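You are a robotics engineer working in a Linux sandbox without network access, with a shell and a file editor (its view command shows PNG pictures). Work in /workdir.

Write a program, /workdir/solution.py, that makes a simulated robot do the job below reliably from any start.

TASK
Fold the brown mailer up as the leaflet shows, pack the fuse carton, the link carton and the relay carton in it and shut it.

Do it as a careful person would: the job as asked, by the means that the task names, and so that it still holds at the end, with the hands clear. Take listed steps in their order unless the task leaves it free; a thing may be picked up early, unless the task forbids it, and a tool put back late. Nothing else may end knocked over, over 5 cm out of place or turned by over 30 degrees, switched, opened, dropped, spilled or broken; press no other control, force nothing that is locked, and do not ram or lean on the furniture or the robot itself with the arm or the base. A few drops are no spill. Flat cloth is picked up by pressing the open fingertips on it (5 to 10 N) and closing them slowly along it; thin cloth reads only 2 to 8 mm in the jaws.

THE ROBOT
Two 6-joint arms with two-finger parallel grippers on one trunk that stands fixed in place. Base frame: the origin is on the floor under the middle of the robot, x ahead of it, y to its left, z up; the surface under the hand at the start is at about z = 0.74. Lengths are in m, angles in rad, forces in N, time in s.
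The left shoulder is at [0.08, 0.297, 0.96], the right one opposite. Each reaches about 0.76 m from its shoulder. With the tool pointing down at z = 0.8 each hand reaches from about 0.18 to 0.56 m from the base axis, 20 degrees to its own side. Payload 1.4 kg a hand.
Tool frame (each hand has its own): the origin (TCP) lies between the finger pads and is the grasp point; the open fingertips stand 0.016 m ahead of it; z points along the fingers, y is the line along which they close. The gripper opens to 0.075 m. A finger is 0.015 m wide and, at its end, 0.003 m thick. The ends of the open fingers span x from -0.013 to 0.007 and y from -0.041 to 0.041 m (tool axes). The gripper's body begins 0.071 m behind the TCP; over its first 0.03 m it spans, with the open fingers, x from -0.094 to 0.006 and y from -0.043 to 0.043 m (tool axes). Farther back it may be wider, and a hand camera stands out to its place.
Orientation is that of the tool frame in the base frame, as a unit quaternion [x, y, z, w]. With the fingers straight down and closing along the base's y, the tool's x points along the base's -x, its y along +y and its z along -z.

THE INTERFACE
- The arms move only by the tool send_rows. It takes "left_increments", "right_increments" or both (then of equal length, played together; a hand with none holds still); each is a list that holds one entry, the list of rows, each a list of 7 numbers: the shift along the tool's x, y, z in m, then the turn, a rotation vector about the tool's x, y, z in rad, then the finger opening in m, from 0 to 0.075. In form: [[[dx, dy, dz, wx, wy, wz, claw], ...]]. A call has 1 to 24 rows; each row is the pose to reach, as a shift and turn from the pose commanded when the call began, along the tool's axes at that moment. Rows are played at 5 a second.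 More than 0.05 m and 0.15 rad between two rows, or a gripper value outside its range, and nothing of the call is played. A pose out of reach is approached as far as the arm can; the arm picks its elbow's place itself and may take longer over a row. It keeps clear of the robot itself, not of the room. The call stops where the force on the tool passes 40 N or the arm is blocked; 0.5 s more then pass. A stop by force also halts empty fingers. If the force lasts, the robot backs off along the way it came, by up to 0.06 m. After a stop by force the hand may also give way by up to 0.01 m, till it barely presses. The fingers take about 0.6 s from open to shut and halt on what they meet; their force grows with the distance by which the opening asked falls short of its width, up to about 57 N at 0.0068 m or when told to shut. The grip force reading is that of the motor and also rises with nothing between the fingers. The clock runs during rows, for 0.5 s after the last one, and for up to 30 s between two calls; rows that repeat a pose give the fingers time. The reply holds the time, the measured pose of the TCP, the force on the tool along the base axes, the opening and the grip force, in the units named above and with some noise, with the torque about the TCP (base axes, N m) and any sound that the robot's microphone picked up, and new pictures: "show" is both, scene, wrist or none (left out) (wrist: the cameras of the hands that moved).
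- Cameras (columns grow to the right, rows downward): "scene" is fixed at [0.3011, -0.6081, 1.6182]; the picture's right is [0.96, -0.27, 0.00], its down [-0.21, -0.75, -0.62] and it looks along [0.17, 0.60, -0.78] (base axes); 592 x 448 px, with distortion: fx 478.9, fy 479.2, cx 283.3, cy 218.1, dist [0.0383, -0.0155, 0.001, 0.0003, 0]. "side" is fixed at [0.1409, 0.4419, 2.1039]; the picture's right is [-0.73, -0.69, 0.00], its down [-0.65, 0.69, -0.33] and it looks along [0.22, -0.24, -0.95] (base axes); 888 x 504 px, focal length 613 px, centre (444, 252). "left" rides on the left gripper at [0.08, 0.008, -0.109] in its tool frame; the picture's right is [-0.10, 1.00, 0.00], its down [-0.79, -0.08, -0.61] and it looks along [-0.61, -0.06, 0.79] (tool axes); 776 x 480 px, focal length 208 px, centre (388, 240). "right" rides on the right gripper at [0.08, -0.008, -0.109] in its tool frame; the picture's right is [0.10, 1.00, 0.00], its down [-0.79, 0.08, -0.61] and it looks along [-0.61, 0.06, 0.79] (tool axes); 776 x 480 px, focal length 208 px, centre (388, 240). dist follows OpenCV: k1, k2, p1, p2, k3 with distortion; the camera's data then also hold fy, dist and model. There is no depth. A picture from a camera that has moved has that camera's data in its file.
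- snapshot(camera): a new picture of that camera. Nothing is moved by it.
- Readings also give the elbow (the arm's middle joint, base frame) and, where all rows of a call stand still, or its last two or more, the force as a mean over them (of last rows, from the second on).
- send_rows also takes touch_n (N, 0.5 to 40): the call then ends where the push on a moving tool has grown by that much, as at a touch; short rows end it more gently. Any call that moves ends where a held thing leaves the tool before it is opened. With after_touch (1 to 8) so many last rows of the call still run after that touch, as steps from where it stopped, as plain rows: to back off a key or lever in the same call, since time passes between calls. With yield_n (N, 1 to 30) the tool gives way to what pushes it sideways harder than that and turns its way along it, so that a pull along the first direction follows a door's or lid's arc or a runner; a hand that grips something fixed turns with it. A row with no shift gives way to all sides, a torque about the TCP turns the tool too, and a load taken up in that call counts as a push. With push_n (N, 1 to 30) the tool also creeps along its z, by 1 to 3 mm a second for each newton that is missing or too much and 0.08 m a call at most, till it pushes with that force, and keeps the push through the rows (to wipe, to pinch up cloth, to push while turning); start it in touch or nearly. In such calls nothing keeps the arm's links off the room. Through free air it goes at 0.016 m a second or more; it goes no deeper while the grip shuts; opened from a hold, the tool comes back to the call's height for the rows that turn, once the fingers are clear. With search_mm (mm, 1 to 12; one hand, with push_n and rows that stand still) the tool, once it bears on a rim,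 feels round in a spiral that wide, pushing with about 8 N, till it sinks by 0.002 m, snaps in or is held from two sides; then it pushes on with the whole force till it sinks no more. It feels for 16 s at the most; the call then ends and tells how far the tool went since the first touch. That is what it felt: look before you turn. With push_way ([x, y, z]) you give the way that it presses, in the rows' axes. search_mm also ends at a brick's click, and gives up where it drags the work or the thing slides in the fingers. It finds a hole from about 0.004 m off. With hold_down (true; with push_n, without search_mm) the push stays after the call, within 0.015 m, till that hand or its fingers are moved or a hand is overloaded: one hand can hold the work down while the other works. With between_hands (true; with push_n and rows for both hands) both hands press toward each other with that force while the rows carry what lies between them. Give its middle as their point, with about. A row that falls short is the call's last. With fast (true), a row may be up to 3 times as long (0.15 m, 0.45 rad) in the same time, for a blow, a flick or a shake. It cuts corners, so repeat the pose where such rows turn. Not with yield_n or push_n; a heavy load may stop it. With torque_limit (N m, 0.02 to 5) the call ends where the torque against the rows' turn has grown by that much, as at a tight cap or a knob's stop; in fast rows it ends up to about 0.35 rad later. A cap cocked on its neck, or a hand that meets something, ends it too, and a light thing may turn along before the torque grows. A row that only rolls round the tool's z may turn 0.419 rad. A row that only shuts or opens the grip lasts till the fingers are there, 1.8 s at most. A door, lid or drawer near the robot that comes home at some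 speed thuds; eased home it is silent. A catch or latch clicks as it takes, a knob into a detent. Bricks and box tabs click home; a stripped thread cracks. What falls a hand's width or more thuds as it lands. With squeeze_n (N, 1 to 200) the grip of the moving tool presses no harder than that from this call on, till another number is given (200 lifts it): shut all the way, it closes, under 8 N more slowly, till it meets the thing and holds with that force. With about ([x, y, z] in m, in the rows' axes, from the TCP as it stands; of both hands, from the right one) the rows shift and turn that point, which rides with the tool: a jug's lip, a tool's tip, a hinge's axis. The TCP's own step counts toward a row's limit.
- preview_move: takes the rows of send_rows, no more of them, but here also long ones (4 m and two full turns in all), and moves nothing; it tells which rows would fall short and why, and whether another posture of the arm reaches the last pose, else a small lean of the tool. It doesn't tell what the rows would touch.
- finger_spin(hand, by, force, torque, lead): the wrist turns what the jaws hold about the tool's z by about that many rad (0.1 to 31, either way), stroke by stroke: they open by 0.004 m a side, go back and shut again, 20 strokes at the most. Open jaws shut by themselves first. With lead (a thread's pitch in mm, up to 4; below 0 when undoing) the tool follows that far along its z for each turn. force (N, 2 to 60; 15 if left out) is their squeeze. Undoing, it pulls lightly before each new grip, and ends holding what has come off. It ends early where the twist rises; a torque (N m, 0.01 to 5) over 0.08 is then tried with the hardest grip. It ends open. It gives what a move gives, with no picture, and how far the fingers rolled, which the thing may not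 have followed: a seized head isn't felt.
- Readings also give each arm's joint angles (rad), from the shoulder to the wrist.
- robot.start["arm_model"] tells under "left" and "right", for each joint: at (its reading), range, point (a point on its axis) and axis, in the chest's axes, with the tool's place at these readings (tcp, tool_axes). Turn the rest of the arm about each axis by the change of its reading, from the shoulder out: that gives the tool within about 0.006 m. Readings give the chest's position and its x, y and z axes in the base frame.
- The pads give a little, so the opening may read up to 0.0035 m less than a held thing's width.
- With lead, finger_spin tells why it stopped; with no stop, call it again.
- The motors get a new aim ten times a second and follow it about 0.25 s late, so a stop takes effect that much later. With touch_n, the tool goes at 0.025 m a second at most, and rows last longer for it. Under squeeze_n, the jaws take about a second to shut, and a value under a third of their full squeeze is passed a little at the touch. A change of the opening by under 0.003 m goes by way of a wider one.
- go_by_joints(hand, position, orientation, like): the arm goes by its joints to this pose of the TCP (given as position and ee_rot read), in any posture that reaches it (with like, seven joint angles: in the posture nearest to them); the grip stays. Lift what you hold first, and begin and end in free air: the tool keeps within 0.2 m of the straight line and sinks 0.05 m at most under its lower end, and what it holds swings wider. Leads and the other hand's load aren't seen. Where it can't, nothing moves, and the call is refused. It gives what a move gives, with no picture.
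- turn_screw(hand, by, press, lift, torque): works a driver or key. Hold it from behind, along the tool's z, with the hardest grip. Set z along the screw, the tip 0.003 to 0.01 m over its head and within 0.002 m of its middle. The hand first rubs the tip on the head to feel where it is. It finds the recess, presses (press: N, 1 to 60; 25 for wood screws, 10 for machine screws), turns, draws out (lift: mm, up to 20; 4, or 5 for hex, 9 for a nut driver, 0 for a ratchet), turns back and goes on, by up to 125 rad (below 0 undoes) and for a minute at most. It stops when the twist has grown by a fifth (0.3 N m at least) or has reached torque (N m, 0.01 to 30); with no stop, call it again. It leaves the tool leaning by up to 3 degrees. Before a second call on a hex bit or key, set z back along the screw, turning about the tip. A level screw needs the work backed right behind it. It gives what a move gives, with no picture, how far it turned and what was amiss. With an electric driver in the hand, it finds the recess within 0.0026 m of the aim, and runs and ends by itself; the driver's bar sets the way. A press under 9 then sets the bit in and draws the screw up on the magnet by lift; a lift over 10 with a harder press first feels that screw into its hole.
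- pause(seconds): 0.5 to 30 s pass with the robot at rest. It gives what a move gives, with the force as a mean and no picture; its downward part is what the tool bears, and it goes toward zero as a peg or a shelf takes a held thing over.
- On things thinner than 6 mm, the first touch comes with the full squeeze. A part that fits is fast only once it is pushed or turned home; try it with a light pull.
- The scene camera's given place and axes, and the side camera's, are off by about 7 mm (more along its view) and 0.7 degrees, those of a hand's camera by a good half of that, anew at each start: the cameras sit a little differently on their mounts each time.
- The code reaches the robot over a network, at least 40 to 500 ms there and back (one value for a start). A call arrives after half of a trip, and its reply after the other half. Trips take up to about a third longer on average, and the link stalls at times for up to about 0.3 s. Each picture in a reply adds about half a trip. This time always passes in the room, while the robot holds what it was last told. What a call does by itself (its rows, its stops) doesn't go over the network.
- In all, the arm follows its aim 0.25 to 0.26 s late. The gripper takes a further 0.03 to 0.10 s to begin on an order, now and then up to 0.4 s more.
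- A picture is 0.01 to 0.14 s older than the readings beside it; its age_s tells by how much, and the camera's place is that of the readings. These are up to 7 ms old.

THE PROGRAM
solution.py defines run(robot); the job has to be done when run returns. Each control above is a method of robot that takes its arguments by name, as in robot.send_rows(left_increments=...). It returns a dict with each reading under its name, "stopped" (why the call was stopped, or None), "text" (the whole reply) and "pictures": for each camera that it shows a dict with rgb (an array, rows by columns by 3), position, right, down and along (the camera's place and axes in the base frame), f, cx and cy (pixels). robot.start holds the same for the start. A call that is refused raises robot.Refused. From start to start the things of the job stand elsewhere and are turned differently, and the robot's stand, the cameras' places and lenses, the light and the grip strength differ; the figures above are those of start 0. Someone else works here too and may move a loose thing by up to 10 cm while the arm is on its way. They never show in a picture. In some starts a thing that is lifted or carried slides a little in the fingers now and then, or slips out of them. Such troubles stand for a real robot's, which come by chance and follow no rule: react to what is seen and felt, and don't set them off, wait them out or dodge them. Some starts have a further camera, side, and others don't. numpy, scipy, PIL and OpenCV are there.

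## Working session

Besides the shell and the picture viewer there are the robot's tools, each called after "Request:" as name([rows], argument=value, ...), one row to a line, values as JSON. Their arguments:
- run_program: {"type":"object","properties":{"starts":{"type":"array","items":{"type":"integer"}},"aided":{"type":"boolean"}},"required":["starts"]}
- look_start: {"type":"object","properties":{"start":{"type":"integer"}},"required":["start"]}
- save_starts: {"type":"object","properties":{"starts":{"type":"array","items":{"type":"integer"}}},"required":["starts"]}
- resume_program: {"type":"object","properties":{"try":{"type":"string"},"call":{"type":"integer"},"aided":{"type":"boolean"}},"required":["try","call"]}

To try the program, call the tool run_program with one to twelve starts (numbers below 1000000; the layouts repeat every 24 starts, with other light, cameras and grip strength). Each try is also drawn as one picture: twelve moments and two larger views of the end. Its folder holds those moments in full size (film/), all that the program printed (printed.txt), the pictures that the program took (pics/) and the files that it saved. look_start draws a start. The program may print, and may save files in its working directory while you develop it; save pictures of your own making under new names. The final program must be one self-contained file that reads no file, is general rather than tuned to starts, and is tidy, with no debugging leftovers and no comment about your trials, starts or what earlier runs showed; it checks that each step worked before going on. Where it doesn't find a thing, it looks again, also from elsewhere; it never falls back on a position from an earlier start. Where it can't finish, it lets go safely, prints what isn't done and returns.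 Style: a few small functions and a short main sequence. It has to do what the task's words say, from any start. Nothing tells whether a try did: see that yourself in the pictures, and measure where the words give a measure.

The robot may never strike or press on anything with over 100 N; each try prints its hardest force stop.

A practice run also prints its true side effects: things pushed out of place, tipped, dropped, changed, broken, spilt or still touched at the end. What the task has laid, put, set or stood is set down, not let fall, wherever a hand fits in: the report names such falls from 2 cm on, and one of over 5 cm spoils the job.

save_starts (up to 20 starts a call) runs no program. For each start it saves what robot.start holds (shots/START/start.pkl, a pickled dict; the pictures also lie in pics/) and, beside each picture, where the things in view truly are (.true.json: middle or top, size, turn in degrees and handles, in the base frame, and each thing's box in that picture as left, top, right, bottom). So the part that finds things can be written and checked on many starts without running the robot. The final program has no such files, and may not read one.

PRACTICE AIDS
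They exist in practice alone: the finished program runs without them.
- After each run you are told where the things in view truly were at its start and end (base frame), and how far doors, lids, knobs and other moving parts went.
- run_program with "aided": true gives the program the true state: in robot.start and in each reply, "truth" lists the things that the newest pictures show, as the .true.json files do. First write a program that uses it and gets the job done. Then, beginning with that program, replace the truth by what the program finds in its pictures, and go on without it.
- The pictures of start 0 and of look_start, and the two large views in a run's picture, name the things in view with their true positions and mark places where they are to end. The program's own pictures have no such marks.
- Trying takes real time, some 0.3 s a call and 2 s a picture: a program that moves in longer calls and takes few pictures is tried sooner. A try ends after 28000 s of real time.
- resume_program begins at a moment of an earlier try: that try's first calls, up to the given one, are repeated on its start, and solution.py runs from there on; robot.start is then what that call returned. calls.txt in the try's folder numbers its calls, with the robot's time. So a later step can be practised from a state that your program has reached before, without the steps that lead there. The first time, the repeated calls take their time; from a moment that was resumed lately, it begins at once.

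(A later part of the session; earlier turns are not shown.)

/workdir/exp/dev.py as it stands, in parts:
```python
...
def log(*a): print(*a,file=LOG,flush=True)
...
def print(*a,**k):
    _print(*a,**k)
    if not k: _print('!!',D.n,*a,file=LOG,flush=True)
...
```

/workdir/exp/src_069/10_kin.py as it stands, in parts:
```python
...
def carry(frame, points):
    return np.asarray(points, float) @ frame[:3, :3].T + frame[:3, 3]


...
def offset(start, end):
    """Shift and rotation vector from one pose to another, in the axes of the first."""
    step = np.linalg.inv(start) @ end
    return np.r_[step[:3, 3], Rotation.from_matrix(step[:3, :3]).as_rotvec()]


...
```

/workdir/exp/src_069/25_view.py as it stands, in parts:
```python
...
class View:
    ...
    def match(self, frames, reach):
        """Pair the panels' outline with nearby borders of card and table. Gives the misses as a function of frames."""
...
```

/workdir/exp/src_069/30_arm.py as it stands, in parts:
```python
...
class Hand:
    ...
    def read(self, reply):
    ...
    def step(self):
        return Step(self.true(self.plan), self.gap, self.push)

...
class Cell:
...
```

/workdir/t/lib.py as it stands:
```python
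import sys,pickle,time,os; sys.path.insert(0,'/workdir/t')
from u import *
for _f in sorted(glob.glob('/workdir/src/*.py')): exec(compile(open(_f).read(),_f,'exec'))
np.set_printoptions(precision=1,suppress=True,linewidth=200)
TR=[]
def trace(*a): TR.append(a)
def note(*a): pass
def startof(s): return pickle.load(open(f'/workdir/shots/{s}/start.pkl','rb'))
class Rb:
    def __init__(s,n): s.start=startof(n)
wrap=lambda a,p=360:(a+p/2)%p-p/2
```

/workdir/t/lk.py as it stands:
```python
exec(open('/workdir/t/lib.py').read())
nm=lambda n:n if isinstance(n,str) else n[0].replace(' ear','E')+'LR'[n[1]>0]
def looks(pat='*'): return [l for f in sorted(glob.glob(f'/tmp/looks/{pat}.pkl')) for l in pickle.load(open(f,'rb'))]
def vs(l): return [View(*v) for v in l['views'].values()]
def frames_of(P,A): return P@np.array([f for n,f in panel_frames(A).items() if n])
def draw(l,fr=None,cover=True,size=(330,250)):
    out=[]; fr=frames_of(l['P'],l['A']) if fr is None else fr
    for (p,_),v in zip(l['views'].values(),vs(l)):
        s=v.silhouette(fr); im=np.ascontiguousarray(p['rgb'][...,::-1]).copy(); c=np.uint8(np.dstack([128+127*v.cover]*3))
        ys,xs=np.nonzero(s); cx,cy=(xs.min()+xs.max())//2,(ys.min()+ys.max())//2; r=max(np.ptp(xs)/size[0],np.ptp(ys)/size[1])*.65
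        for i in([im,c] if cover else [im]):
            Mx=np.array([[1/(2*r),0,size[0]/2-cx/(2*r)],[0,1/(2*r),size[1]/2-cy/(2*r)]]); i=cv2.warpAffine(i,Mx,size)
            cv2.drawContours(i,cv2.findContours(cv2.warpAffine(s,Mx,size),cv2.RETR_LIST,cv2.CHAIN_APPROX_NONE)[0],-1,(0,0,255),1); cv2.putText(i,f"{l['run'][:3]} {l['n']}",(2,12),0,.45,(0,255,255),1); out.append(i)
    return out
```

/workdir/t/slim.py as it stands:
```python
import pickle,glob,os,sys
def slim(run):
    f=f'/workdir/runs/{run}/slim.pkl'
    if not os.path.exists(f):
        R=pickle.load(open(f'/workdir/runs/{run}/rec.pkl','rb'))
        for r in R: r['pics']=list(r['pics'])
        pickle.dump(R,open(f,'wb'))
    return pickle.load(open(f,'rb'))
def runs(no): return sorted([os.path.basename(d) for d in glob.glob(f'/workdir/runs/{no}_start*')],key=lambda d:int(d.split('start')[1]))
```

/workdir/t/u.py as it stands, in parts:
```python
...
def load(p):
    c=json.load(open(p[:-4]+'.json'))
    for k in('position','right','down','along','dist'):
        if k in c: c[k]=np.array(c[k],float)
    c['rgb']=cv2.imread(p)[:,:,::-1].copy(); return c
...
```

```bash
cd /workdir && awk '/== line_up/{p=1} p' runs/069_start41/log.txt | grep -v "span closed" | cut -c1-175 | head -150
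```

```text
135 == line_up  1 161s
139    look 598 0.39 [ 0.  0. -0.]   
144 179s drag 12 aimed [397. -32.] 5 l e[-1 0 -1] F[-1 0 -2] g0.0 (413, -54, 5, 0) 
148    look 535 0.53 [ 2.  1. -0.]   
149 == raise_front  1 184s
153    look 350 0.16 [ 1. -0. -0.]   
  # 160 {'stopped in row 15 (right hand)': 'the force on the tool passed its limit at 40 N (the readings are from after the stop); the commanded pose is now the measured one'}
165    look 349 0.34 [ 3.  1. -0.] front-3  
169    look 348 0.25 [ 2.  1. -0.] front-3  
176 218s span 42 inside 11 g -62.1 r e[-3 15 -22] F[-1 -5 7] g0.0 (410, -48, 5, 1) front=8
181    look 351 0.29 [ 3.  1. -0.] front-3  
185    look 351 0.27 [ 3.  1. -0.] front-3  
192 238s span 45 inside 11 g -62.5 r e[-3 15 -23] F[-2 -6 7] g0.0 (407, -43, 5, 1) front=7
197    look 340 0.28 [2. 0. 0.] front-3  
201    look 349 0.28 [2. 1. 0.] front-3  
208 259s span 45 inside 11 g -62.5 r e[-4 14 -23] F[3 -1 7] g0.0 (403, -36, 4, 1) front=5
213    look 341 0.3 [3. 0. 0.]   
217    look 342 0.23 [2. 1. 1.] front-3  
224 279s span 46 inside 11 g -62.5 r e[-4 15 -23] F[2 -1 5] g0.0 (400, -32, 4, 0) front=7
229    look 342 0.28 [3. 1. 0.]   
!! 229 raise_front: the edge stays on the table
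238    look 569 0.43 [3. 0. 0.]   
242    look 338 0.3 [3. 0. 0.]   
249 310s span 43 inside 12 g -62.1 r e[-3 14 -22] F[-2 -7 7] g0.0 (398, -28, 3, 1) front=5
254    look 340 0.25 [2. 1. 0.]   
258    look 339 0.28 [2. 1. 1.] front-3  
265 330s span 46 inside 11 g -62.4 r e[-4 15 -23] F[-3 -6 6] g0.1 (395, -22, 3, 0) front=7
270    look 330 0.25 [2. 1. 0.]   
274    look 331 0.26 [3. 1. 0.] front-3  
281 350s span 46 inside 11 g -62.3 r e[-4 15 -23] F[-3 -6 6] g0.2 (392, -17, 3, 1) front=7
286    look 337 0.27 [3. 1. 0.]   
290    look 332 0.25 [3. 1. 0.] front-3  
297 370s span 46 inside 11 g -62.5 r e[-4 16 -23] F[-3 -5 6] g0.0 (389, -12, 3, 0) front=7
302    look 333 0.26 [4. 1. 0.]   
306    look 333 0.23 [3. 1. 0.] front-3  
313 389s span 44 inside 11 g -62.5 r e[-3 14 -22] F[-2 -7 6] g0.0 (387, -9, 3, 0) front=7
318    look 328 0.26 [ 3.  1. -0.]   
!! 318 raise_front: the edge stays on the table
327    look 544 0.5 [3. 0. 0.]   
331    look 332 0.32 [ 3. -0. -0.]   
338 421s span 43 inside 12 g -61.4 r e[-4 14 -21] F[-2 -7 7] g0.8 (386, -4, 1, 1) front=6
343    look 330 0.24 [3. 0. 0.]   
347    look 326 0.22 [2. 1. 0.]   
354 441s span 42 inside 11 g -62.5 r e[-4 14 -22] F[-2 -7 7] g0.0 (384, 0, 1, 0) front=6
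359    look 328 0.26 [3. 1. 0.]   
363    look 325 0.26 [2. 1. 0.] front-3  
370 462s span 42 inside 12 g -62.3 r e[-4 15 -22] F[-2 -6 6] g0.2 (382, 3, 1, 0) front=7
375    look 325 0.25 [3. 0. 0.]   
379    look 322 0.23 [2. 1. 0.]   
386 482s span 42 inside 12 g -62.4 r e[-4 15 -21] F[-2 -7 6] g0.1 (380, 7, 1, 0) front=7
391    look 324 0.24 [ 3.  1. -0.]   
395    look 324 0.23 [ 2.  1. -0.] front-3  
402 501s span 40 inside 12 g -62.5 r e[-4 15 -21] F[-1 -4 6] g0.0 (378, 11, 1, 0) front=7
407    look 326 0.26 [ 3.  1. -0.]   
!! 407 raise_front: the edge stays on the table
416    look 501 0.52 [3. 0. 0.]   
420    look 326 0.29 [ 3.  0. -0.]   
427 534s span 40 inside 12 g -62.0 r e[-4 15 -21] F[-2 -8 7] g0.0 (375, 15, 2, 1) front=6
432    look 322 0.26 [ 2.  1. -0.]   
436    look 321 0.21 [ 2.  1. -0.]   
443 553s span 40 inside 11 g -62.2 r e[-3 14 -20] F[-2 -8 8] g0.3 (373, 19, 2, 0) front=6
448    look 321 0.26 [ 3.  1. -0.]   
452    look 323 0.27 [ 2.  1. -0.] front-3  
459 573s span 40 inside 11 g -62.3 r e[-3 13 -20] F[-1 -7 7] g0.2 (373, 24, 0, 1) front=5
464    look 323 0.29 [3. 0. 0.]   
468    look 325 0.2 [2. 1. 0.]   
475 592s span 38 inside 11 g -62.4 r e[-3 14 -20] F[-1 -7 6] g0.1 (371, 27, 0, 0) front=6
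480    look 320 0.33 [ 3.  0. -0.]   
484    look 321 0.18 [ 1.  1. -0.]   
491 611s span 38 inside 11 g -4.4 r e[-2 -1 -3] F[1 -8 18] g58.1 (370, 30, 0, 0) front=49
497    look 273 0.23 [1. 2. 0.]   
501 625s scoop r e[1 8 -1] F[2 -1 0] g2.5 (368, 49, 1, 0) front=34
505 690s over r e[2 6 2] F[1 0 6] g2.5 (368, 48, 2, 0) frontEL=-1 front=135 frontER=-1
508 698s left r e[1 4 -1] F[2 3 -1] g26.5 (406, 73, 0, 0) front=80
513    look 558 1.21 [5. 3. 1.] front-5  
513 == raise_back  -1 702s
517    look 296 0.5 [ 2. -1. -0.] front-9  
524 718s span 52 inside 6 g -5.4 l e[-2 0 -3] F[1 3 15] g51.7  tuck=55
530    look 290 0.44 [ 2.  1. -0.] front-8  
534 732s scoop l e[0 -1 1] F[-1 1 0] g2.1 (406, 69, 0, 0) tuck=36
539 746s 98 l e[-2 3 -1] F[-6 2 4] g2.1 (408, 70, -1, 0) back=91 lid=7 tuck=-20
545 817s over l e[1 2 0] F[0 -1 3] g2.1 (410, 74, 0, 0) backEL=-3 back=137 tuck=-32
547 824s left l e[0 0 0] F[3 -1 2] g26.2 (410, 51, 0, 0) backEL=-1 back=76 lid=0 front=80 tuck=-8 backER=-1
552    look 466 0.76 [-1.  3.  0.]   
552 == face_robot -1 828s
556    look 203 0.26 [3. 0. 0.]   
559 836s hold front l e[0 0 0] F[1 0 10] g2.4 (410, 51, 1, 0) front=89
566    look 538 0.37 [-2. -0. -0.]   
566 == fold_ear 1 back ear 844s
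570    look 381 0.27 [-0.  0.  0.]   
575 879s over r e[-5 1 -4] F[0 -1 1] g0.0 (427, 4, -89, 0) back=71 backER=149
580    look 410 0.35 [ 1.  0. -0.] tuck-4  
580 == fold_ear 1 front ear 885s
585    look 619 0.7 [-2. -2. -0.]   
590 922s over r e[-4 2 -5] F[1 2 -1] g0.0  backER=89 frontER=156
595    look 438 0.34 [-1.  0. -0.] frontER-6  
595 == fold_ear -1 back ear 929s
596 932s left l e[0 -1 0] F[2 2 -1] g25.4  front=81 frontER=94
601    look 504 0.32 [ 1.  0. -0.]   
604 943s hold front r e[-5 0 -2] F[2 -4 13] g2.5  front=90
608    look 424 0.35 [ 0.  1. -1.] front-4  
613 977s over l e[-1 1 0] F[0 0 3] g0.3 (428, 5, -90, 0) backEL=144 back=70
618    look 492 0.39 [-0.  1.  0.] backEL+3  
618 == fold_ear -1 front ear 983s
623    look 611 0.37 [ 2. -0.  0.]   
628 1021s over l e[-2 1 -1] F[-1 1 0] g0.3  backEL=86 frontEL=154
633    look 429 0.33 [2. 1. 0.] frontEL-4  
633 == roll_side -1 1027s
637    look 515 0.42 [-1.  3. -0.] front+5  
639 1035s lifted r e[-3 1 -3] F[-1 0 -2] g2.5 (429, 6, -90, 13) frontEL=92 front=77 outerR=2
642 1040s down r e[-5 -1 -3] F[7 -2 15] g2.5 (430, 6, -90, 0) rimL=4 outerL=7 innerL=4 front=91 outerR=1
643 1045s under l e[0 -1 -2] F[-1 -3 1] g0.3  rimL=6 outerL=85 innerL=6 backEL=87
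646    look 470 0.32 [ 0.  2. -1.] outerL+4  
647 1049s 135 l e[3 1 5] F[0 0 2] g74.0  rimL=24 outerL=90 innerL=14 backEL=93
649 1053s prebent l e[5 3 7] F[1 0 3] g64.0  rimL=50 innerL=12 backEL=97
650 1056s left r e[-4 0 -3] F[-2 2 -1] g25.5  front=81
655    look 576 0.51 [-1.  1. -1.]   
658 1071s upright r e[2 1 -4] F[1 3 8] g1.8 (431, 6, -91, 0) rimL=52 innerL=11 backEL=90 back=88 lid=2 tuck=5
659 1074s astride 190 l e[0 3 2] F[0 -2 2] g56.6  rimL=75 innerL=20 frontEL=95
660 1077s steep l e[2 5 3] F[-1 -2 3] g26.8  rimL=73 outerL=89 innerL=86 frontEL=89 front=82
  # 661 {'stopped in row 12 (left hand)': 'the held thing left the tool; the commanded pose is now the measured one'} stopped in row 12 (left hand): the held thing left the to
662 1082s home l e[1 4 2] F[-1 0 2] g9.2 (430, 6, -90, 1) rimL=69 outerL=90 innerL=111 lid=3 tuck=4
663 1083s slid l e[1 4 5] F[0 -1 9] g9.2  
664 1084s eased l e[0 3 2] F[0 -1 2] g13.4  rimL=68 innerL=108
666 1089s pressed l e[-5  0 -10] F[4 1 16] g43.5 (430, 7, -90, 1) rimL=46 outerL=85 innerL=87 backEL=89
667 1094s steep l e[-2 0 0] F[0 2 0] g23.9 (430, 8, -90, 1) rimL=60 outerL=89 innerL=104
  # 668 {'stopped in row 12 (left hand)': 'the held thing left the tool; the commanded pose is now the measured one'} stopped in row 12 (left hand): the held thing left the to
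669 1099s home l e[-1 0 0] F[-3 -3 1] g9.0 (429, 8, -90, 1) rimL=64 outerL=90 innerL=115
670 1100s slid l e[-1 0 3] F[-1 -3 9] g9.0  backEL=90
671 1102s eased l e[-1 1 1] F[0 -1 3] g13.3  innerL=112
673 1106s pressed l e[-4  0 -11] F[0 -2 23] g43.6 (430, 8, -90, 1) rimL=44 outerL=85 innerL=88 backEL=89
674 1111s steep l e[-2 0 0] F[-2 -1 1] g24.2 (429, 8, -90, 1) rimL=60 outerL=89 innerL=103
675 1114s home l e[-1 0 0] F[-3 -3 1] g9.2  rimL=65 outerL=90 innerL=115
676 1116s slid l e[-1 0 3] F[-2 -3 9] g9.1  backEL=90
677 1117s eased l e[-1 1 1] F[-2 -3 2] g13.1  innerL=112
679 1122s pressed l e[-4  1 -10] F[0 -2 21] g43.2 (428, 8, -90, 1) rimL=44 outerL=85 innerL=89 backEL=89
682 1133s left r e[1 1 -2] F[1 -4 -2] g39.8 (427, 8, -91, 0) rimL=40 outerL=52 innerL=68 backEL=86 frontEL=86 back=80 lid=1 front=81 tuck=-1
687    look 554 0.38 [-0.  0. -0.] lid-7 rimL+11 innerL-10 front+4 back+4  
!! 687 roll_side: the tabs have not gone home
696    look 804 0.41 [-0.  1. -0.] lid-3  
700    look 460 0.33 [ 1.  1. -0.]   
703 1161s hold front r e[4 -1 -2] F[2 -2 11] g2.8 (428, 8, -91, 0) front=90
707    look 466 0.44 [ 2.  1. -0.] lid-3 front-16 back+3 BAD 
709 1170s left r e[2 0 -2] F[1 -3 0] g25.6 (428, 3, -91, 0) outerL=60 frontEL=88 front=81
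714    look 592 0.44 [-2.  1. -0.]   
717 1185s upright r e[2 0 -3] F[0 3 4] g1.9 (429, 0, -90, 0) outerL=57 innerL=69 back=88 tuck=4
718 1188s astride 190 l e[-2 1 -1] F[-2 1 0] g57.8  rimL=42 outerL=78 innerL=72 backEL=88
719 1190s steep l e[2 1 2] F[-1 -2 3] g25.1  rimL=58 outerL=89 innerL=104 backEL=90 frontEL=89 lid=2
720 1194s home l e[1 1 1] F[2 2 2] g8.6 (427, 1, -90, 0) rimL=61 outerL=90 innerL=118 front=82
721 1195s slid l e[1 1 4] F[-1 -4 8] g9.1  
```

```bash
cd /workdir && grep calibrated runs/069_start*/log.txt | cut -c10-200; grep "span closed" runs/069_start41/log.txt | cut -c1-120 | sed -n '1,3p;18,22p'; echo; grep -h "span closed" runs/069_start3[6-9]/log.txt | cut -c1-100;  echo; awk '/== fold_tuck/{p=1} p' runs/069_start39/log.txt | cut -c1-175 | head -60
```

```text
start36/log.txt:57 calibrated (3704, np.float64(0.31)) [ 429.3  105.8 -100.9] (436, 108, -101, 0) [ 3.4 -0.8  0.9] [ 1.9 -1.4  1.5]
start37/log.txt:57 calibrated (3336, np.float64(0.32)) [394.1 120.2 -84.6] (398, 113, -85, 0) [ 3.9 -1.2  2.6] [-2.7 -1.9 -2.7]
start38/log.txt:57 calibrated (3631, np.float64(0.32)) [ 507.3   73.4 -140.3] (501, 76, -140, 0) [ 1.4 -1.   0.6] [-5.6 -2.5 -3.4]
start39/log.txt:57 calibrated (3424, np.float64(0.36)) [ 412.8   15.1 -111.4] (423, 20, -111, 0) [ 0.8 -2.1  0.4] [6.3 1.1 0.9]
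start40/log.txt:57 calibrated (3701, np.float64(0.3)) [ 499.5   35.9 -170.9] (498, 42, -170, 0) [ 0.2 -0.7  0.8] [1.  2.1 0.4]
start41/log.txt:57 calibrated (3658, np.float64(0.3)) [ 484.2 -150.     5.1] (487, -147, 5, 0) [ 0.6 -1.  -2.4] [ 1.8 -1.9 -1.2]
start42/log.txt:57 calibrated (3584, np.float64(0.34)) [419.9 -37.1 -92.7] (409, -43, -93, 0) [-5.5  0.5 -2.1] [-3.4  0.2 -0.8]
start43/log.txt:57 calibrated (3557, np.float64(0.3)) [426.2  72.6 -76.4] (429, 76, -76, 0) [ 2.4 -1.4 -1.5] [-1.3 -0.9  0.3]
start44/log.txt:57 calibrated (3665, np.float64(0.32)) [ 459.1 -163.   -51.4] (455, -161, -51, 0) [-1.8  0.9 -0.7] [-1.7 -2.6 -4. ]
start45/log.txt:57 calibrated (3637, np.float64(0.36)) [ 479.1  -90.9 -121.4] (485, -91, -122, 0) [1.9 2.9 0.1] [-1.7 -0.8  0.1]
start46/log.txt:57 calibrated (3987, np.float64(0.37)) [459.   52.4 -88.8] (454, 46, -89, 0) [-1.2 -0.3  1.1] [-5.4 -1.6 -1.7]
start47/log.txt:57 calibrated (2112, np.float64(0.27)) [435.3   6.1 -96.3] (429, 7, -96, 0) [-2.5  1.  -2. ] [-0.6  1.2 -2.4]
159 195s span closed r e[-4 -5 -4] F[0 -2 20] g67.4 (413, -51, 5, 0) 
175 215s span closed r e[-4 -9 -5] F[0 -3 29] g50.5 (412, -50, 5, 3) front=3
191 234s span closed r e[-4 -9 -5] F[-3 -3 28] g49.2 (410, -47, 5, 3) back=-1 front=3
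458 569s span closed r e[-4 -11 -4] F[1 -2 27] g48.1 (373, 19, 2, 2) front=2
474 588s span closed r e[-4 -11 -4] F[-2 -2 29] g49.6 (372, 26, 0, 3) front=3
490 608s span closed r e[-2 -5 -5] F[-1 -3 27] g66.6 (370, 29, 0, 0) back=-0 front=9
523 714s span closed l e[-3 3 -2] F[-1 3 22] g59.2  

181 245s span closed l e[5 -5 -4] F[0 -2 22] g65.8  
214 353s span closed r e[4 6 -2] F[0 3 17] g56.3 (416, -47, -179, 0) tuck=1
169 306s span closed r e[-3 -4 -2] F[-1 -3 23] g68.9 (403, -48, 0, 0) 
185 334s span closed r e[-3 -5 -2] F[-1 -4 23] g66.2 (402, -47, 0, 0) 
218 455s span closed l e[-4 5 -3] F[-1 1 20] g59.6 (410, 43, 0, 0) 
212 337s span closed l e[4 -5 -4] F[-1 -2 18] g67.2 (385, 46, 179, 0) 
228 362s span closed l e[3 -6 -4] F[0 0 21] g63.9 (384, 43, 179, 0) 
261 477s span closed r e[1 2 0] F[1 3 26] g57.8 (395, -50, -178, 0) 
160 262s span closed l e[2 -4 -4] F[-1 -2 20] g67.1 (411, 47, 177, 0) 
176 287s span closed l e[4 -6 -3] F[-2 -2 20] g61.1 (410, 41, 177, 0) 
209 404s span closed r e[3 5 -3] F[-2 2 17] g60.0 (416, -45, 180, 0) 
225 432s span closed r e[3 6 -3] F[-1 3 20] g56.7 (415, -41, 179, 0) tuck=15

581 == fold_tuck -1 1269s
585    look 592 0.6 [ 1.  1. -0.]   
588 1282s upright l e[0 0 -2] F[-1 -3 2] g2.0  wingL=99 lid=5 tuck=4
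589 1286s tuck bent l e[1 -1 1] F[-3 -1 3] g2.0 (429, 0, -89, 0) lid=-25 tuck=105
591 1291s left l e[1 0 0] F[0 3 0] g40.1 (429, 0, -88, 0) lid=3 tuck=54
591 == shut -1 1291s
592 1294s left r e[1 -2 -3] F[-1 0 -1] g26.4  lid=-3
597    look 571 0.36 [-1. -0. -0.]   
601 1309s holds r e[3 -2 -5] F[1 2 13] g10.1 (429, 3, -89, 0) 
605    look 525 0.35 [2. 0. 0.]   
607 1324s lead (47, 12, -5) l e[2 9 3] F[0 5 2] g0.2  back=91 lid=40
608 1326s lead (48, 14, -5) l e[2 0 1] F[1 3 2] g52.3 (413, 7, -80, 0) lid=46 tuck=56
609 1328s lead (50, 26, 19) l e[3 -13 -3] F[1 -2 4] g50.6  lid=57 tuck=89
610 1330s lead (53, 36, 28) l e[-1 -13 -9] F[-3 -4 3] g42.2 (431, 2, -90, 0) lid=67 tuck=90
611 1332s lead (71, 37, 44) l e[-1 -5 -5] F[-1 -5 6] g42.1 (440, 0, -94, 0) front=91 rimL=94 lid=78 tuck=86
612 1334s lead (82, 36, 20) l e[-1 -2 -2] F[0 0 1] g38.0 (440, -1, -95, 0) lid=82 tuck=58
613 1336s lead (87, 34, 0) l e[0 0 0] F[-2 -3 2] g37.6  lid=85 tuck=54
614 1338s lead (90, 34, -3) l e[0 -1 0] F[-2 -3 10] g37.6  lid=87 tuck=44
616 1338s pressed l e[0 -1 0] F[-2 -3 10] g37.6  
620 1369s squared l e[-3 0 -1] F[-3 7 3] g0.1 (432, 2, -91, 0) innerL=86 lid=54 tuck=41
628    look 1022 0.39 [0. 1. 0.]   
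629 1382s shut l e[1 -2 -1] F[-1 2 1] g59.5 (431, 2, -91, 0) tuck=43
!! 629 shut: the lid has come up again
635    look 1012 0.4 [0. 1. 0.]   
639    look 501 0.32 [-2.  0.  1.]   
643 1402s holds r e[3 -3 -4] F[4 1 13] g8.9 (432, 2, -91, 0) 
647    look 451 0.34 [ 0. -0.  0.]   
649 1416s lead (47, 12, -5) l e[1 0 -1] F[-2 -5 -1] g0.3  
650 1418s lead (48, 14, -5) l e[1 0 0] F[1 5 0] g51.9  
651 1419s lead (50, 26, 19) l e[-1 -1 -1] F[2 2 0] g50.0  lid=66 tuck=46
652 1422s lead (53, 36, 28) l e[-2 -15 -10] F[0 -4 3] g42.8  lid=77 tuck=47
653 1424s lead (71, 37, 44) l e[-3 3 3] F[-4 -6 11] g42.1 (447, -4, -99, 0) lid=87
654 1426s lead (82, 36, 20) l e[-1 0 -1] F[-1 -1 1] g38.1 (448, -4, -99, 0) lid=82 tuck=50
655 1428s lead (87, 34, 0) l e[0 2 0] F[-3 -3 1] g38.1  lid=85
656 1430s lead (90, 34, -3) l e[0 0 0] F[-3 -3 10] g37.7  lid=87 tuck=43
658 1430s pressed l e[0 0 0] F[-3 -3 10] g37.7  
662 1460s squared l e[-2 5 0] F[-3 10 4] g0.0 (440, 0, -96, 0) rimR=81 innerR=98 lid=54 tuck=41
670    look 1033 0.36 [-0.  1.  1.]   
671 1474s shut l e[3 0 1] F[-1 2 0] g60.0  tuck=42
!! 671 shut: the lid has come up again
677    look 1039 0.36 [-0.  1.  1.]   
681    look 542 0.32 [-2. -1.  1.]   
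685 1494s holds r e[4 -3 -4] F[4 -1 15] g8.8 (440, 1, -96, 0) 
689    look 486 0.34 [ 0. -0.  1.]   
691 1508s lead (47, 12, -5) l e[1 0 0] F[-1 -3 0] g0.1  
692 1510s lead (48, 14, -5) l e[1 0 -1] F[1 4 -2] g51.9  
693 1512s lead (50, 26, 19) l e[0 -1 -2] F[0 2 0] g51.0  lid=67 tuck=46
694 1514s lead (53, 36, 28) l e[-2 -15 -10] F[-1 -4 2] g42.5  lid=78 tuck=48
695 1516s lead (71, 37, 44) l e[-2 3 3] F[-5 -6 9] g42.4 (455, -6, -104, 0) lid=87
696 1518s lead (82, 36, 20) l e[-1 0 0] F[-1 -2 2] g37.9 (456, -7, -104, 0) lid=82 tuck=50
697 1520s lead (87, 34, 0) l e[0 2 0] F[-2 -4 2] g37.9 (456, -6, -104, 0) lid=86
698 1522s lead (90, 34, -3) l e[0 0 0] F[-1 -2 10] g37.8  lid=88 tuck=41
700 1522s pressed l e[0 0 0] F[-1 -2 10] g37.8  
704 1553s squared l e[-2 5 0] F[-3 9 3] g0.0 (447, -2, -100, 0) lid=54
712    look 1035 0.45 [0. 0. 1.]   
713 1567s shut l e[0 0 0] F[1 -1 -1] g59.7 (447, -1, -100, 0) tuck=42
!! 713 shut: the lid has come up again
719    look 1043 0.4 [0. 0. 1.]   
723    look 552 0.32 [-2. -1.  1.]   
727 1586s holds r e[5 -1 -4] F[1 1 13] g9.4 (447, 1, -100, 0) 
```

```bash
cd /workdir && python3 t/mk2.py 069; cat > /tmp/a.py <<'E'
exec(open('/workdir/t/lk.py').read())
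ims=[]
for pat,ns in(('069_start42',(224,)),('069_start46',(225,))):
    for l in looks(pat):
        if l['n'] in ns:
            print(list(l['views']),l['before']['angles']['front'],l['after']['angles']['front'])
            ims.append(np.hstack(draw(l,cover=False,size=(420,300))))
            ims.append(np.hstack(draw(l,frames_of(l['after']['pose'],l['after']['angles']),cover=False,size=(420,300))))
cv2.imwrite('/workdir/v/a.jpg',np.vstack(ims))
E
python3 /tmp/a.py
```

```text
069_start36 45; 069_start37 46; 069_start38 51; 069_start39 60; 069_start40 45; 069_start41 76; 069_start42 16; 069_start43 44; 069_start44 47; 069_start45 46; 069_start46 16; 069_start47 46; ['scene', 'left', 'right'] 26.844425944678868 40.798426020657764
['scene', 'left', 'right'] 24.822958480804605 40.14891945946244
```

View /workdir/v/a.jpg

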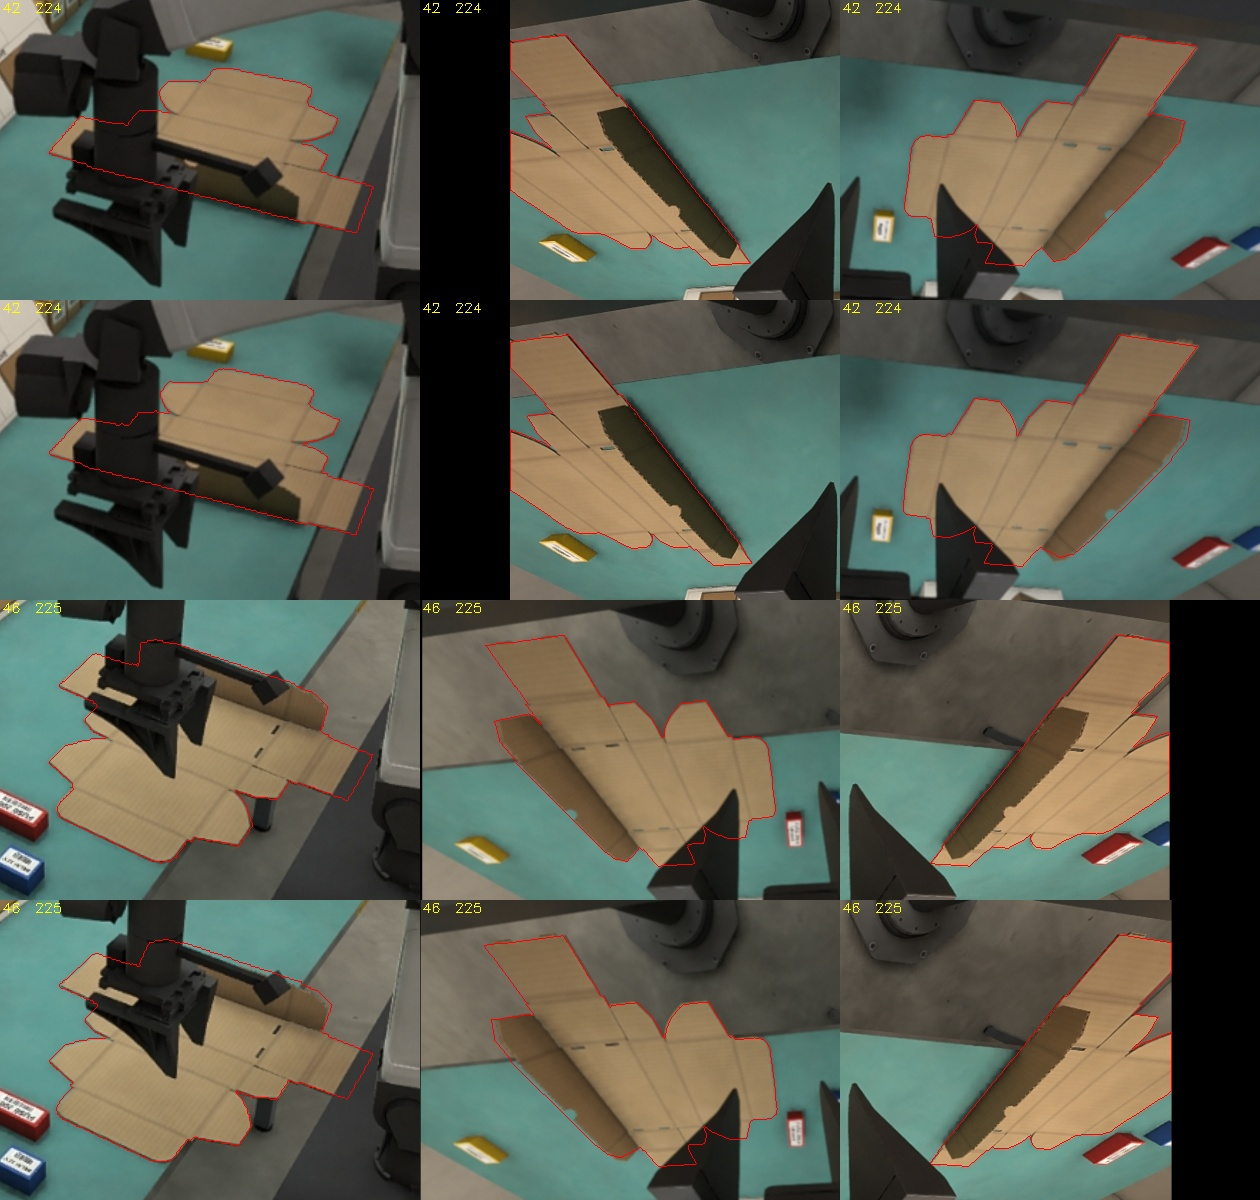

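```bash
cd /workdir && cat t/slim.py; cat > t/sp.py <<'E'
exec(open('/workdir/t/lib.py').read())
import re
from slim import slim,runs
for no in sys.argv[1].split(','):
  for run in runs(no):
    R=slim(run); k=0
    S=pickle.load(open(f'/workdir/runs/{run}/states.pkl','rb')); c=Cell(type('R',(),{'start':S['start']}))
    L=open(f'/workdir/runs/{run}/log.txt').read().splitlines()
    for i,l in enumerate(L):
        if ' == ' in l: st=l.split()[2]
        if m:=re.match(r'(\d+) \d+s span closed (\w)',l):
            n=int(m[1]); h=c.left if m[2]=='l' else c.right; k+=1
            if st!=sys.argv[2] or 4<k<19: continue
            row=[]
            for j in range(n-4,n+2):
                s=S[j]; vars(h).update(s['h'][h.name]); B=inv(s['m']['pose']); A=B@h.at; sg=-1 if st=='raise_front' else 1
                t=sorted([carry(A,(6,y*h.opening/2,16)) for y in(-1,1)],key=lambda p:sg*p[1])
                row.append(f'{h.opening:4.1f}({t[0][2]:4.1f},{t[1][2]:4.1f})' if j<=n else f'{h.opening:4.1f}')
            nm='front' if st=='raise_front' else 'tuck'
            print(run[1:3],run[9:].rjust(2),m[2],f"{R[n-6]['A'].get(nm,0):2.0f}",' '.join(row),'STOP' if '#' in L[i+1] else '',f"{R[n+3]['A'].get(nm,0):2.0f}",f"gf{R[n-1]['r'][h.name+'_gripper_force']:.0f}")
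E
python3 t/sp.py 065,066,069 raise_front
```

```text
import pickle,glob,os,sys
def slim(run):
    f=f'/workdir/runs/{run}/slim.pkl'
    if not os.path.exists(f):
        R=pickle.load(open(f'/workdir/runs/{run}/rec.pkl','rb'))
        for r in R: r['pics']=list(r['pics'])
        pickle.dump(R,open(f,'wb'))
    return pickle.load(open(f,'rb'))
def runs(no): return sorted([os.path.basename(d) for d in glob.glob(f'/workdir/runs/{no}_start*')],key=lambda d:int(d.split('start')[1]))
65 12 l  0 69.6( 7.1,-1.3) 69.6(-0.5,-2.8) 64.8(-0.8,-2.8) 64.8(-1.8,-3.9) 61.6(-1.9,-3.5) 58.0  23 gf15
65 13 r  0 69.5( 6.9,-0.0) 69.3( 0.6,-1.7) 68.1( 0.8,-1.3) 68.1(-0.1,-2.2) 67.9(-0.2,-2.2) 44.8  18 gf15
65 14 l  0 69.7( 9.3, 0.7) 69.7( 0.6,-1.8) 66.3( 0.3,-1.7) 66.3(-0.8,-2.7) 65.5(-0.9,-2.8) 58.1  24 gf12
65 15 l  0 69.8( 8.1,-0.6) 69.8( 0.1,-2.3) 65.0( 0.0,-1.9) 65.0(-1.3,-2.9) 62.9(-1.2,-2.7) 58.1  23 gf11
65 16 l  0 70.3( 7.8, 0.4) 69.7( 0.7,-1.3) 68.3( 0.9,-1.1) 68.3(-0.3,-2.2) 68.2(-0.4,-2.3) 17.2  18 gf15
65 16 l 18 68.0( 7.6, 0.3) 67.9( 0.7,-1.4) 65.8( 0.7,-1.4) 65.8(-0.2,-2.0) 64.7(-0.1,-2.1) 56.4  26 gf10
65 17 r  0 69.5( 9.5, 1.1) 69.4( 0.8,-1.7) 67.5( 0.7,-1.6) 67.5(-1.0,-2.9) 67.2(-1.0,-2.7) 49.9  16 gf16
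65 18 l  0 69.7( 7.6, 0.5) 69.6( 1.5,-0.6) 68.0( 1.0,-0.7) 68.0( 0.3,-1.4) 67.9( 0.3,-1.5) 49.4  16 gf17
65 18 l 16 67.3( 7.0, 0.5) 66.7( 1.3,-0.8) 62.8( 0.9,-1.1) 62.8( 0.2,-1.5) 62.6( 0.2,-1.5) 57.3  24 gf15
65 19 r  0 70.0( 6.6, 0.2) 69.4( 0.9,-1.2) 64.6( 1.0,-1.2) 64.3(-0.1,-2.1) 64.1(-0.2,-2.2) 58.7  23 gf16
65 20 r  0 70.1( 8.6, 0.0) 70.1( 0.8,-1.5) 68.0( 0.7,-1.6) 68.0(-0.3,-2.3) 65.6(-0.6,-2.4) 19.8   9 gf12
65 20 r  9 69.8( 8.9, 0.3) 69.8( 0.6,-1.8) 67.8( 0.6,-1.6) 67.8(-0.7,-2.8) 66.6(-0.8,-2.7) 57.9  24 gf11
65 21 l -0 69.6( 8.6, 0.3) 69.6(-0.1,-2.2) 67.8(-0.4,-2.3) 67.8(-1.4,-3.2) 66.7(-1.4,-2.8) 58.8 STOP 20 gf14
65 21 l 20 67.3( 4.3,-2.4) 67.1(-1.4,-3.8) 58.9(-1.6,-3.6) 58.9(-4.1,-5.8) 58.5(-4.0,-5.7) 55.4  26 gf15
66 25 r -0 70.3( 7.8, 0.5) 69.6( 1.3,-0.9) 68.7( 1.2,-0.9) 68.7(-0.1,-2.0) 68.4(-0.2,-2.1) 58.4  24 gf14
66 26 r  0 70.1( 7.9,-0.3) 70.0( 0.3,-2.1) 68.2(-0.0,-2.2) 68.2(-1.3,-3.3) 66.9(-1.3,-3.4) 58.9  24 gf14
66 27 r  0 69.8( 6.4, 0.1) 69.2( 0.3,-1.7) 65.4( 0.3,-1.8) 65.4(-0.9,-2.9) 65.1(-1.0,-3.0) 58.7  24 gf14
66 28 l  0 70.2( 7.8, 1.1) 70.0( 1.1,-1.2) 65.8( 0.9,-1.2) 65.8(-0.1,-2.0) 65.8( 0.1,-2.0) 24.4   9 gf15
66 28 l  9 69.7( 6.8, 1.1) 69.4( 1.5,-0.7) 63.0( 1.6,-0.6) 63.0( 0.2,-1.8) 62.1( 0.1,-1.9) 58.1  24 gf14
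66 29 r  0 70.0( 7.5, 0.6) 69.4( 0.7,-1.7) 65.8( 0.3,-1.7) 65.8(-1.1,-2.9) 65.4(-0.9,-2.7) 58.7  24 gf14
66 30 l -0 69.5( 8.4,-0.3) 69.5( 0.4,-2.0) 65.8( 0.2,-1.9) 65.7(-0.7,-2.5) 65.7(-0.6,-2.5) 43.7  18 gf15
66 31 r  0 69.3( 7.6,-0.7) 69.3(-0.7,-2.5) 67.8(-0.6,-2.5) 67.8(-1.3,-3.3) 65.7(-1.6,-3.2) 53.3 STOP 22 gf14
66 32 l -0 69.3( 8.4, 0.7) 69.3( 1.0,-1.1) 67.7( 1.2,-1.0) 67.7( 0.1,-1.8) 67.0(-0.1,-2.0) 58.9  23 gf14
66 33 l -0 70.3( 7.1, 1.1) 70.1( 1.1,-1.2) 63.0( 1.1,-0.9) 63.0(-0.8,-2.6) 62.9(-0.7,-2.7) 47.3  16 gf17
66 33 l 16 68.2( 7.2, 0.9) 67.7( 1.4,-0.7) 62.9( 1.3,-0.8) 62.9(-0.6,-2.7) 62.3(-0.2,-2.2) 56.7  25 gf14
66 34 r  0 69.2( 8.1,-0.3) 69.1(-0.2,-2.6) 67.1(-0.3,-2.4) 67.1(-1.3,-3.4) 66.4(-1.2,-3.4) 58.7  19 gf13
66 35 l  0 69.3( 7.0, 0.2) 69.4( 0.4,-1.7) 68.0( 0.5,-1.6) 68.0(-0.8,-2.8) 67.9(-1.0,-2.8) 58.8  24 gf15
69 36 l -0 69.3( 6.1,-1.3) 69.0(-0.6,-2.6) 67.6(-0.6,-2.6) 67.6(-1.8,-3.7) 65.8(-1.9,-3.6) 57.5  22 gf15
69 37 r -0 69.8( 8.4, 0.6) 69.5( 1.4,-0.9) 69.2( 1.4,-0.9) 69.2( 0.2,-1.8) 68.9( 0.2,-1.8) 45.7  15 gf15
69 37 r 15 68.1( 7.7, 0.7) 68.0( 1.3,-0.8) 66.5( 1.3,-0.5) 66.5( 0.4,-1.5) 66.2( 0.3,-1.4) 56.9  26 gf14
69 38 l  0 70.2( 7.9,-0.7) 70.1(-0.3,-2.6) 68.0(-0.3,-2.2) 68.0(-1.0,-3.0) 67.2(-1.1,-3.0) 46.9  14 gf13
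69 38 l 14 67.9( 6.8,-0.8) 67.9(-0.2,-2.4) 65.8(-0.2,-2.5) 65.8(-1.0,-2.8) 63.9(-1.3,-2.9) 57.1  25 gf12
69 39 l  0 69.6( 8.2,-0.3) 69.6( 0.2,-2.1) 68.1( 0.1,-2.2) 68.1(-1.2,-3.3) 67.1(-1.2,-3.3) 44.1  14 gf14
69 39 l 14 68.2( 8.9, 0.3) 68.1( 0.2,-2.2) 62.0( 0.1,-2.0) 62.0(-0.8,-2.9) 61.1(-0.9,-2.6) 57.3  25 gf11
69 40 l -0 69.7( 7.7, 0.2) 69.4( 1.1,-1.2) 68.1( 1.1,-1.0) 68.1(-0.2,-2.1) 67.4(-0.1,-2.0) 51.5  15 gf14
69 40 l 15 67.7( 6.9, 0.3) 67.6( 1.0,-1.2) 67.5( 1.0,-1.2) 67.5( 0.0,-2.0) 66.6(-0.1,-2.1) 56.2  25 gf12
69 41 r  0 69.8( 7.2,-0.8) 69.7( 0.1,-2.1) 68.0(-0.2,-2.1) 68.4(-1.0,-2.9) 67.4(-1.1,-3.0) 61.0 STOP 13 gf14
69 41 r  5 70.3( 7.4,-0.2) 69.7( 0.2,-1.8) 60.5(-0.9,-1.8) 57.7(-3.8,-4.0) 50.5(-3.0,-3.3)  0.0   9 gf11
69 41 r  5 69.7( 7.6,-0.2) 69.0(-0.0,-1.8) 59.9(-0.5,-1.4) 53.1(-3.3,-3.5) 49.2(-2.9,-3.1)  0.0   9 gf11
69 41 r  5 69.9( 7.2,-0.4) 69.4(-0.1,-1.8) 55.9(-0.9,-1.6) 49.1(-3.6,-3.7) 42.1(-4.0,-4.0)  0.0   9 gf12
69 41 r  4 70.2( 7.8, 0.2) 69.4( 0.7,-1.1) 60.3(-0.7,-1.4) 56.9(-2.9,-3.0) 49.6(-2.9,-2.9)  0.1   8 gf9
69 41 r  4 70.1( 6.6,-1.3) 70.0(-0.6,-3.1) 67.4(-0.6,-3.3) 66.9(-2.7,-4.6) 66.6(-2.0,-4.1) 58.1  20 gf16
69 42 l  0 69.8( 9.0, 1.1) 69.5( 1.7,-0.5) 67.7( 1.6,-0.4) 67.7( 0.9,-1.1) 67.3( 0.9,-1.1) 42.4  10 gf15
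69 42 l 10 69.2( 8.2, 0.7) 69.3( 1.9,-0.2) 67.1( 1.8,-0.2) 67.1( 0.9,-1.1) 66.4( 0.8,-0.9) 57.2  26 gf12
69 43 r  0 70.0( 7.1, 0.1) 70.0( 1.0,-1.1) 68.6( 0.6,-1.3) 68.3(-0.4,-2.1) 66.7(-0.2,-1.9) 58.1  20 gf15
69 44 r  0 70.3( 8.0,-0.2) 70.2( 0.6,-1.7) 68.3( 0.4,-1.4) 68.3(-0.6,-2.4) 67.1(-0.7,-2.2) 26.3  10 gf12
69 44 r 10 69.4( 8.6, 0.2) 69.3( 0.4,-1.8) 67.5( 0.3,-1.7) 67.5(-0.4,-2.4) 66.3(-0.5,-2.3) 57.2  25 gf11
69 45 l  0 69.5( 7.7,-0.5) 69.5(-0.3,-2.5) 66.9(-0.6,-2.6) 66.9(-2.0,-3.6) 66.6(-2.0,-3.6) 58.7  23 gf15
69 46 r  0 70.0( 7.8, 0.4) 69.5( 1.3,-0.8) 68.3( 1.3,-0.8) 68.3( 0.3,-1.7) 67.6( 0.2,-1.6) 42.6  15 gf15
69 46 r 15 67.8( 7.3, 0.7) 67.3( 1.6,-0.7) 65.6( 1.6,-0.7) 65.6( 0.5,-1.3) 64.7( 0.5,-1.2) 56.8  25 gf12
69 47 l  0 70.2( 7.2, 0.7) 69.8( 1.9,-0.4) 66.3( 2.0,-0.1) 66.3( 1.0,-0.9) 66.2( 0.9,-1.0) 58.7  21 gf16
```

```bash
cd /workdir && cat > t/off.py <<'E'
exec(open('/workdir/t/lib.py').read())
from slim import slim
run=sys.argv[1]; R=slim(run); S=pickle.load(open(f'/workdir/runs/{run}/states.pkl','rb')); c=Cell(type('R',(),{'start':S['start']}))
for n in eval(sys.argv[2]):
    o=[]
    for h in c.hands.values():
        vars(h).update(S[n]['h'][h.name]); P=h.step.pose; e=offset(P,h.at).reshape(2,3)@P[:3,:3].T
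        o.append(f'{h.name[0]} {e[0].round(1)} {np.degrees(e[1]).round(1)} F{h.force.round()}')
    print(n,R[n-1]['call'][:5],*o)
    if R[n-1]['r']['stopped']: print(R[n-1]['r']['text'][:400])
E
python3 t/off.py 069_start41 "[149,151,*range(154,164),167,*range(170,180),511,556,566]"; python3 t/off.py 069_start41 "[633,635,637,642,643,644,647,648,649]"
```

```text
149 send_ l [-0.5 -0.1 -0.6] [0.1 0.3 0. ] F[ 0. -0. -2.] r [ 0.2  0.4 -0.2] [-0.2 -0.  -0.3] F[ 4. -1.  2.]
151 pause l [-0.5  0.1 -0.8] [0.1 0.3 0.2] F[ 0. -0. -0.] r [-0.2 -1.  -0.5] [-0.3  0.2  0.1] F[-2. -1.  1.]
154 send_ l [-0.5 -0.  -0.8] [0.1 0.3 0.2] F[ 0. -0.  1.] r [-0.1 -0.2  0. ] [-0.2  0.   0.3] F[-1. -0.  2.]
155 send_ l [-0.5  0.1 -0.8] [0.1 0.3 0.2] F[ 1.  0. -0.] r [-2.   2.4 -0.5] [0.6 0.4 0.2] F[-1. -2.  2.]
156 send_ l [-0.5  0.1 -0.8] [0.1 0.3 0.2] F[-0. -0. -0.] r [-2.3 -3.  -2.4] [-0.8  0.5  0.3] F[-1. -2. 11.]
157 send_ l [-0.5 -0.  -0.8] [0.1 0.3 0.2] F[ 0. -0.  1.] r [-2.4 -3.7 -2.6] [-1.1  0.5  0.4] F[-0. -3. 14.]
158 send_ l [-0.5 -0.  -0.8] [0.1 0.3 0.2] F[ 0.  0. -0.] r [-3.2 -4.5 -3.4] [-1.1  0.5  0.4] F[-1. -2. 20.]
159 send_ l [-0.5 -0.  -0.8] [0.1 0.3 0.2] F[-1. -0.  0.] r [-3.2 -4.6 -3.5] [-1.1  0.6  0.4] F[-0. -2. 20.]
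160 send_ l [ 0.  0. -0.] [-0. -0. -0.] F[-0. -0.  0.] r [0. 0. 0.] [-0. -0.  0.] F[2. 0. 2.]
clock: 198.9
left_position: [0.3025, 0.3746, 0.9591]
left_ee_rot: [-0.02, 1.0, 0.01, -0.006]
left_ft_force: [-0.3, -0.2, 0.0]
left_moment: [0.0, 0.0, 0.01]
left_finger_gap: 0.0599
left_gripper_force: 0.0
left_joint angles: [-0.248, 0.103, 0.0, 1.803, 1.243, 1.592, -0.208]
left_elbow: [0.1053, 0.3109, 1.2234]
right_position: [0.4455, -0.1193, 0.778]
right_ee_rot: [-0.069, 0.941, -0.298, 0.145]
righ
161 send_ l [-0.1  0.2 -0. ] [-0.  -0.   0.1] F[-0. -0.  0.] r [ 0.5  5.1 -4.5] [ 1.7 -0.3 -0.4] F[ 3.  4. -2.]
162 send_ l [-0.1  0.1  0. ] [-0.1 -0.   0.1] F[ 0.  0. -0.] r [-0.2  4.3 -5.7] [ 2.   0.2 -0.7] F[-3. -1. -1.]
163 pause l [-0.1  0.2  0. ] [-0.1 -0.   0.1] F[-0.  0.  0.] r [-0.1  4.  -5.3] [ 2.   0.1 -0.8] F[ 0. -0. -1.]
167 pause l [-0.1  0.2  0. ] [-0.1 -0.   0.1] F[1. 0. 0.] r [-0.1  4.4 -4.7] [ 2.   0.1 -0.6] F[-1. -1.  1.]
170 send_ l [-0.1  0.2  0. ] [-0.1 -0.   0.1] F[-0. -1.  1.] r [-0.1  5.9 -3.4] [ 1.7  0.  -0.6] F[-1. -1.  3.]
171 send_ l [-0.1  0.2  0. ] [-0.1 -0.   0.1] F[-0.  0.  0.] r [-0.3  0.7 -0. ] [ 0.3 -0.2 -0.5] F[ 0. -4. 16.]
172 send_ l [-0.1  0.2  0. ] [-0.1 -0.   0.1] F[ 0. -0.  1.] r [-1.  -4.  -2.2] [-0.9 -0.2 -0.2] F[-0.  2. 24.]
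173 send_ l [-0.1  0.2  0. ] [-0.1 -0.   0.1] F[-1. -0. -0.] r [-0.9 -6.5 -2.8] [-1.8 -0.3 -0.2] F[-2. -2. 24.]
174 send_ l [-0.1  0.2  0. ] [-0.1 -0.   0.1] F[ 0. -0. -0.] r [-3.4 -8.1 -5.3] [-2.4  0.1 -0.2] F[ 0. -2. 29.]
175 send_ l [-0.1  0.2  0. ] [-0.1 -0.   0.1] F[-0.  1. -0.] r [-2.8 -8.2 -4.6] [-2.3  0.2  0.2] F[ 0. -3. 29.]
176 send_ l [-0.1  0.2  0. ] [-0.1 -0.   0.1] F[-0.  0.  1.] r [ -3.9  13.7 -21.2] [ 5.4 -0.1 -2.6] F[-0. -5.  7.]
177 send_ l [-0.1  0.2  0. ] [-0.1 -0.   0.1] F[-1.  1. -0.] r [-0.8  6.2 -5.6] [ 2.4  0.1 -0.5] F[-2. -2. -1.]
178 send_ l [-0.1  0.1  0. ] [-0.1 -0.   0.1] F[0. 0. 0.] r [-1.5  4.1 -5.9] [ 2.1  0.3 -0.8] F[ 3.  1. -1.]
179 pause l [-0.1  0.1  0. ] [-0.1 -0.   0.1] F[ 0. -1.  0.] r [-1.2  4.  -5.8] [ 2.   0.3 -0.9] F[ 0.  1. -2.]
511 snaps l [-0.2 -0.2 -0.2] [-0.  -0.1  0.2] F[-0.  1.  0.] r [ -1.   -0.8 -16. ] [ 2.1  0.1 -0.5] F[ 1. -1. -1.]
556 snaps l [-0.6 -0.8  0.6] [-0.4  0.1 -0.2] F[-2.  2.  0.] r [ -2.    0.9 -14.6] [ 2.1  0.  -0.6] F[ 0. -0. -1.]
566 snaps l [ 3.7 -0.6  0.4] [-0.3 -0.6  0.4] F[ 1. -1. 11.] r [ -2.    0.9 -14.6] [ 2.1  0.  -0.6] F[-0.  0. -0.]
633 snaps l [-0.4  0.7 -0.9] [0.1 0.1 0.5] F[ 1. -1. -1.] r [-0.2  5.9 -2.4] [ 2.4  0.1 -0.6] F[-1. -0. 10.]
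635 pause l [ 0.7 -0.1 -0.1] [ 0.3 -0.1 -0. ] F[-0. -0.  1.] r [-0.2  5.9 -2.4] [ 2.4  0.1 -0.6] F[-1. -2. 11.]
637 snaps l [ 0.7 -0.1 -0.1] [ 0.3 -0.1 -0. ] F[-0. -0.  1.] r [-0.2  5.9 -2.4] [ 2.4  0.1 -0.6] F[-1. -2. 11.]
642 snaps l [-0.5 -0.5 -0.3] [-0.2  0.3 -0. ] F[ 2.  1. -2.] r [-1.1  4.1 -3.6] [ 2.1  0.7 -0.4] F[-2. -7. 15.]
643 send_ l [-1.   0.4 -1.6] [0.2 0.5 0.1] F[-3.  2.  1.] r [-1.   4.1 -3.5] [ 2.1  0.7 -0.4] F[ 1. -3. 17.]
644 pause l [-1.1  0.3 -1.6] [0.2 0.5 0.1] F[-1.  2.  0.] r [-1.   4.1 -3.5] [ 2.1  0.7 -0.4] F[ 1. -3. 16.]
647 send_ l [ 0.9 -2.7  4.3] [-1.1 -0.6 -0.5] F[0. 0. 2.] r [-1.   4.1 -3.5] [ 2.1  0.7 -0.4] F[-1. -2. 15.]
648 send_ l [ 3.  -4.3  7. ] [-1.6 -0.9 -0.5] F[-0. -1.  3.] r [-1.   4.2 -3.5] [ 2.1  0.7 -0.4] F[-0. -2. 16.]
649 snaps l [ 3.  -4.3  7. ] [-1.6 -0.9 -0.5] F[-0. -1.  3.] r [-1.   4.2 -3.5] [ 2.1  0.7 -0.4] F[-0. -2. 16.]
```

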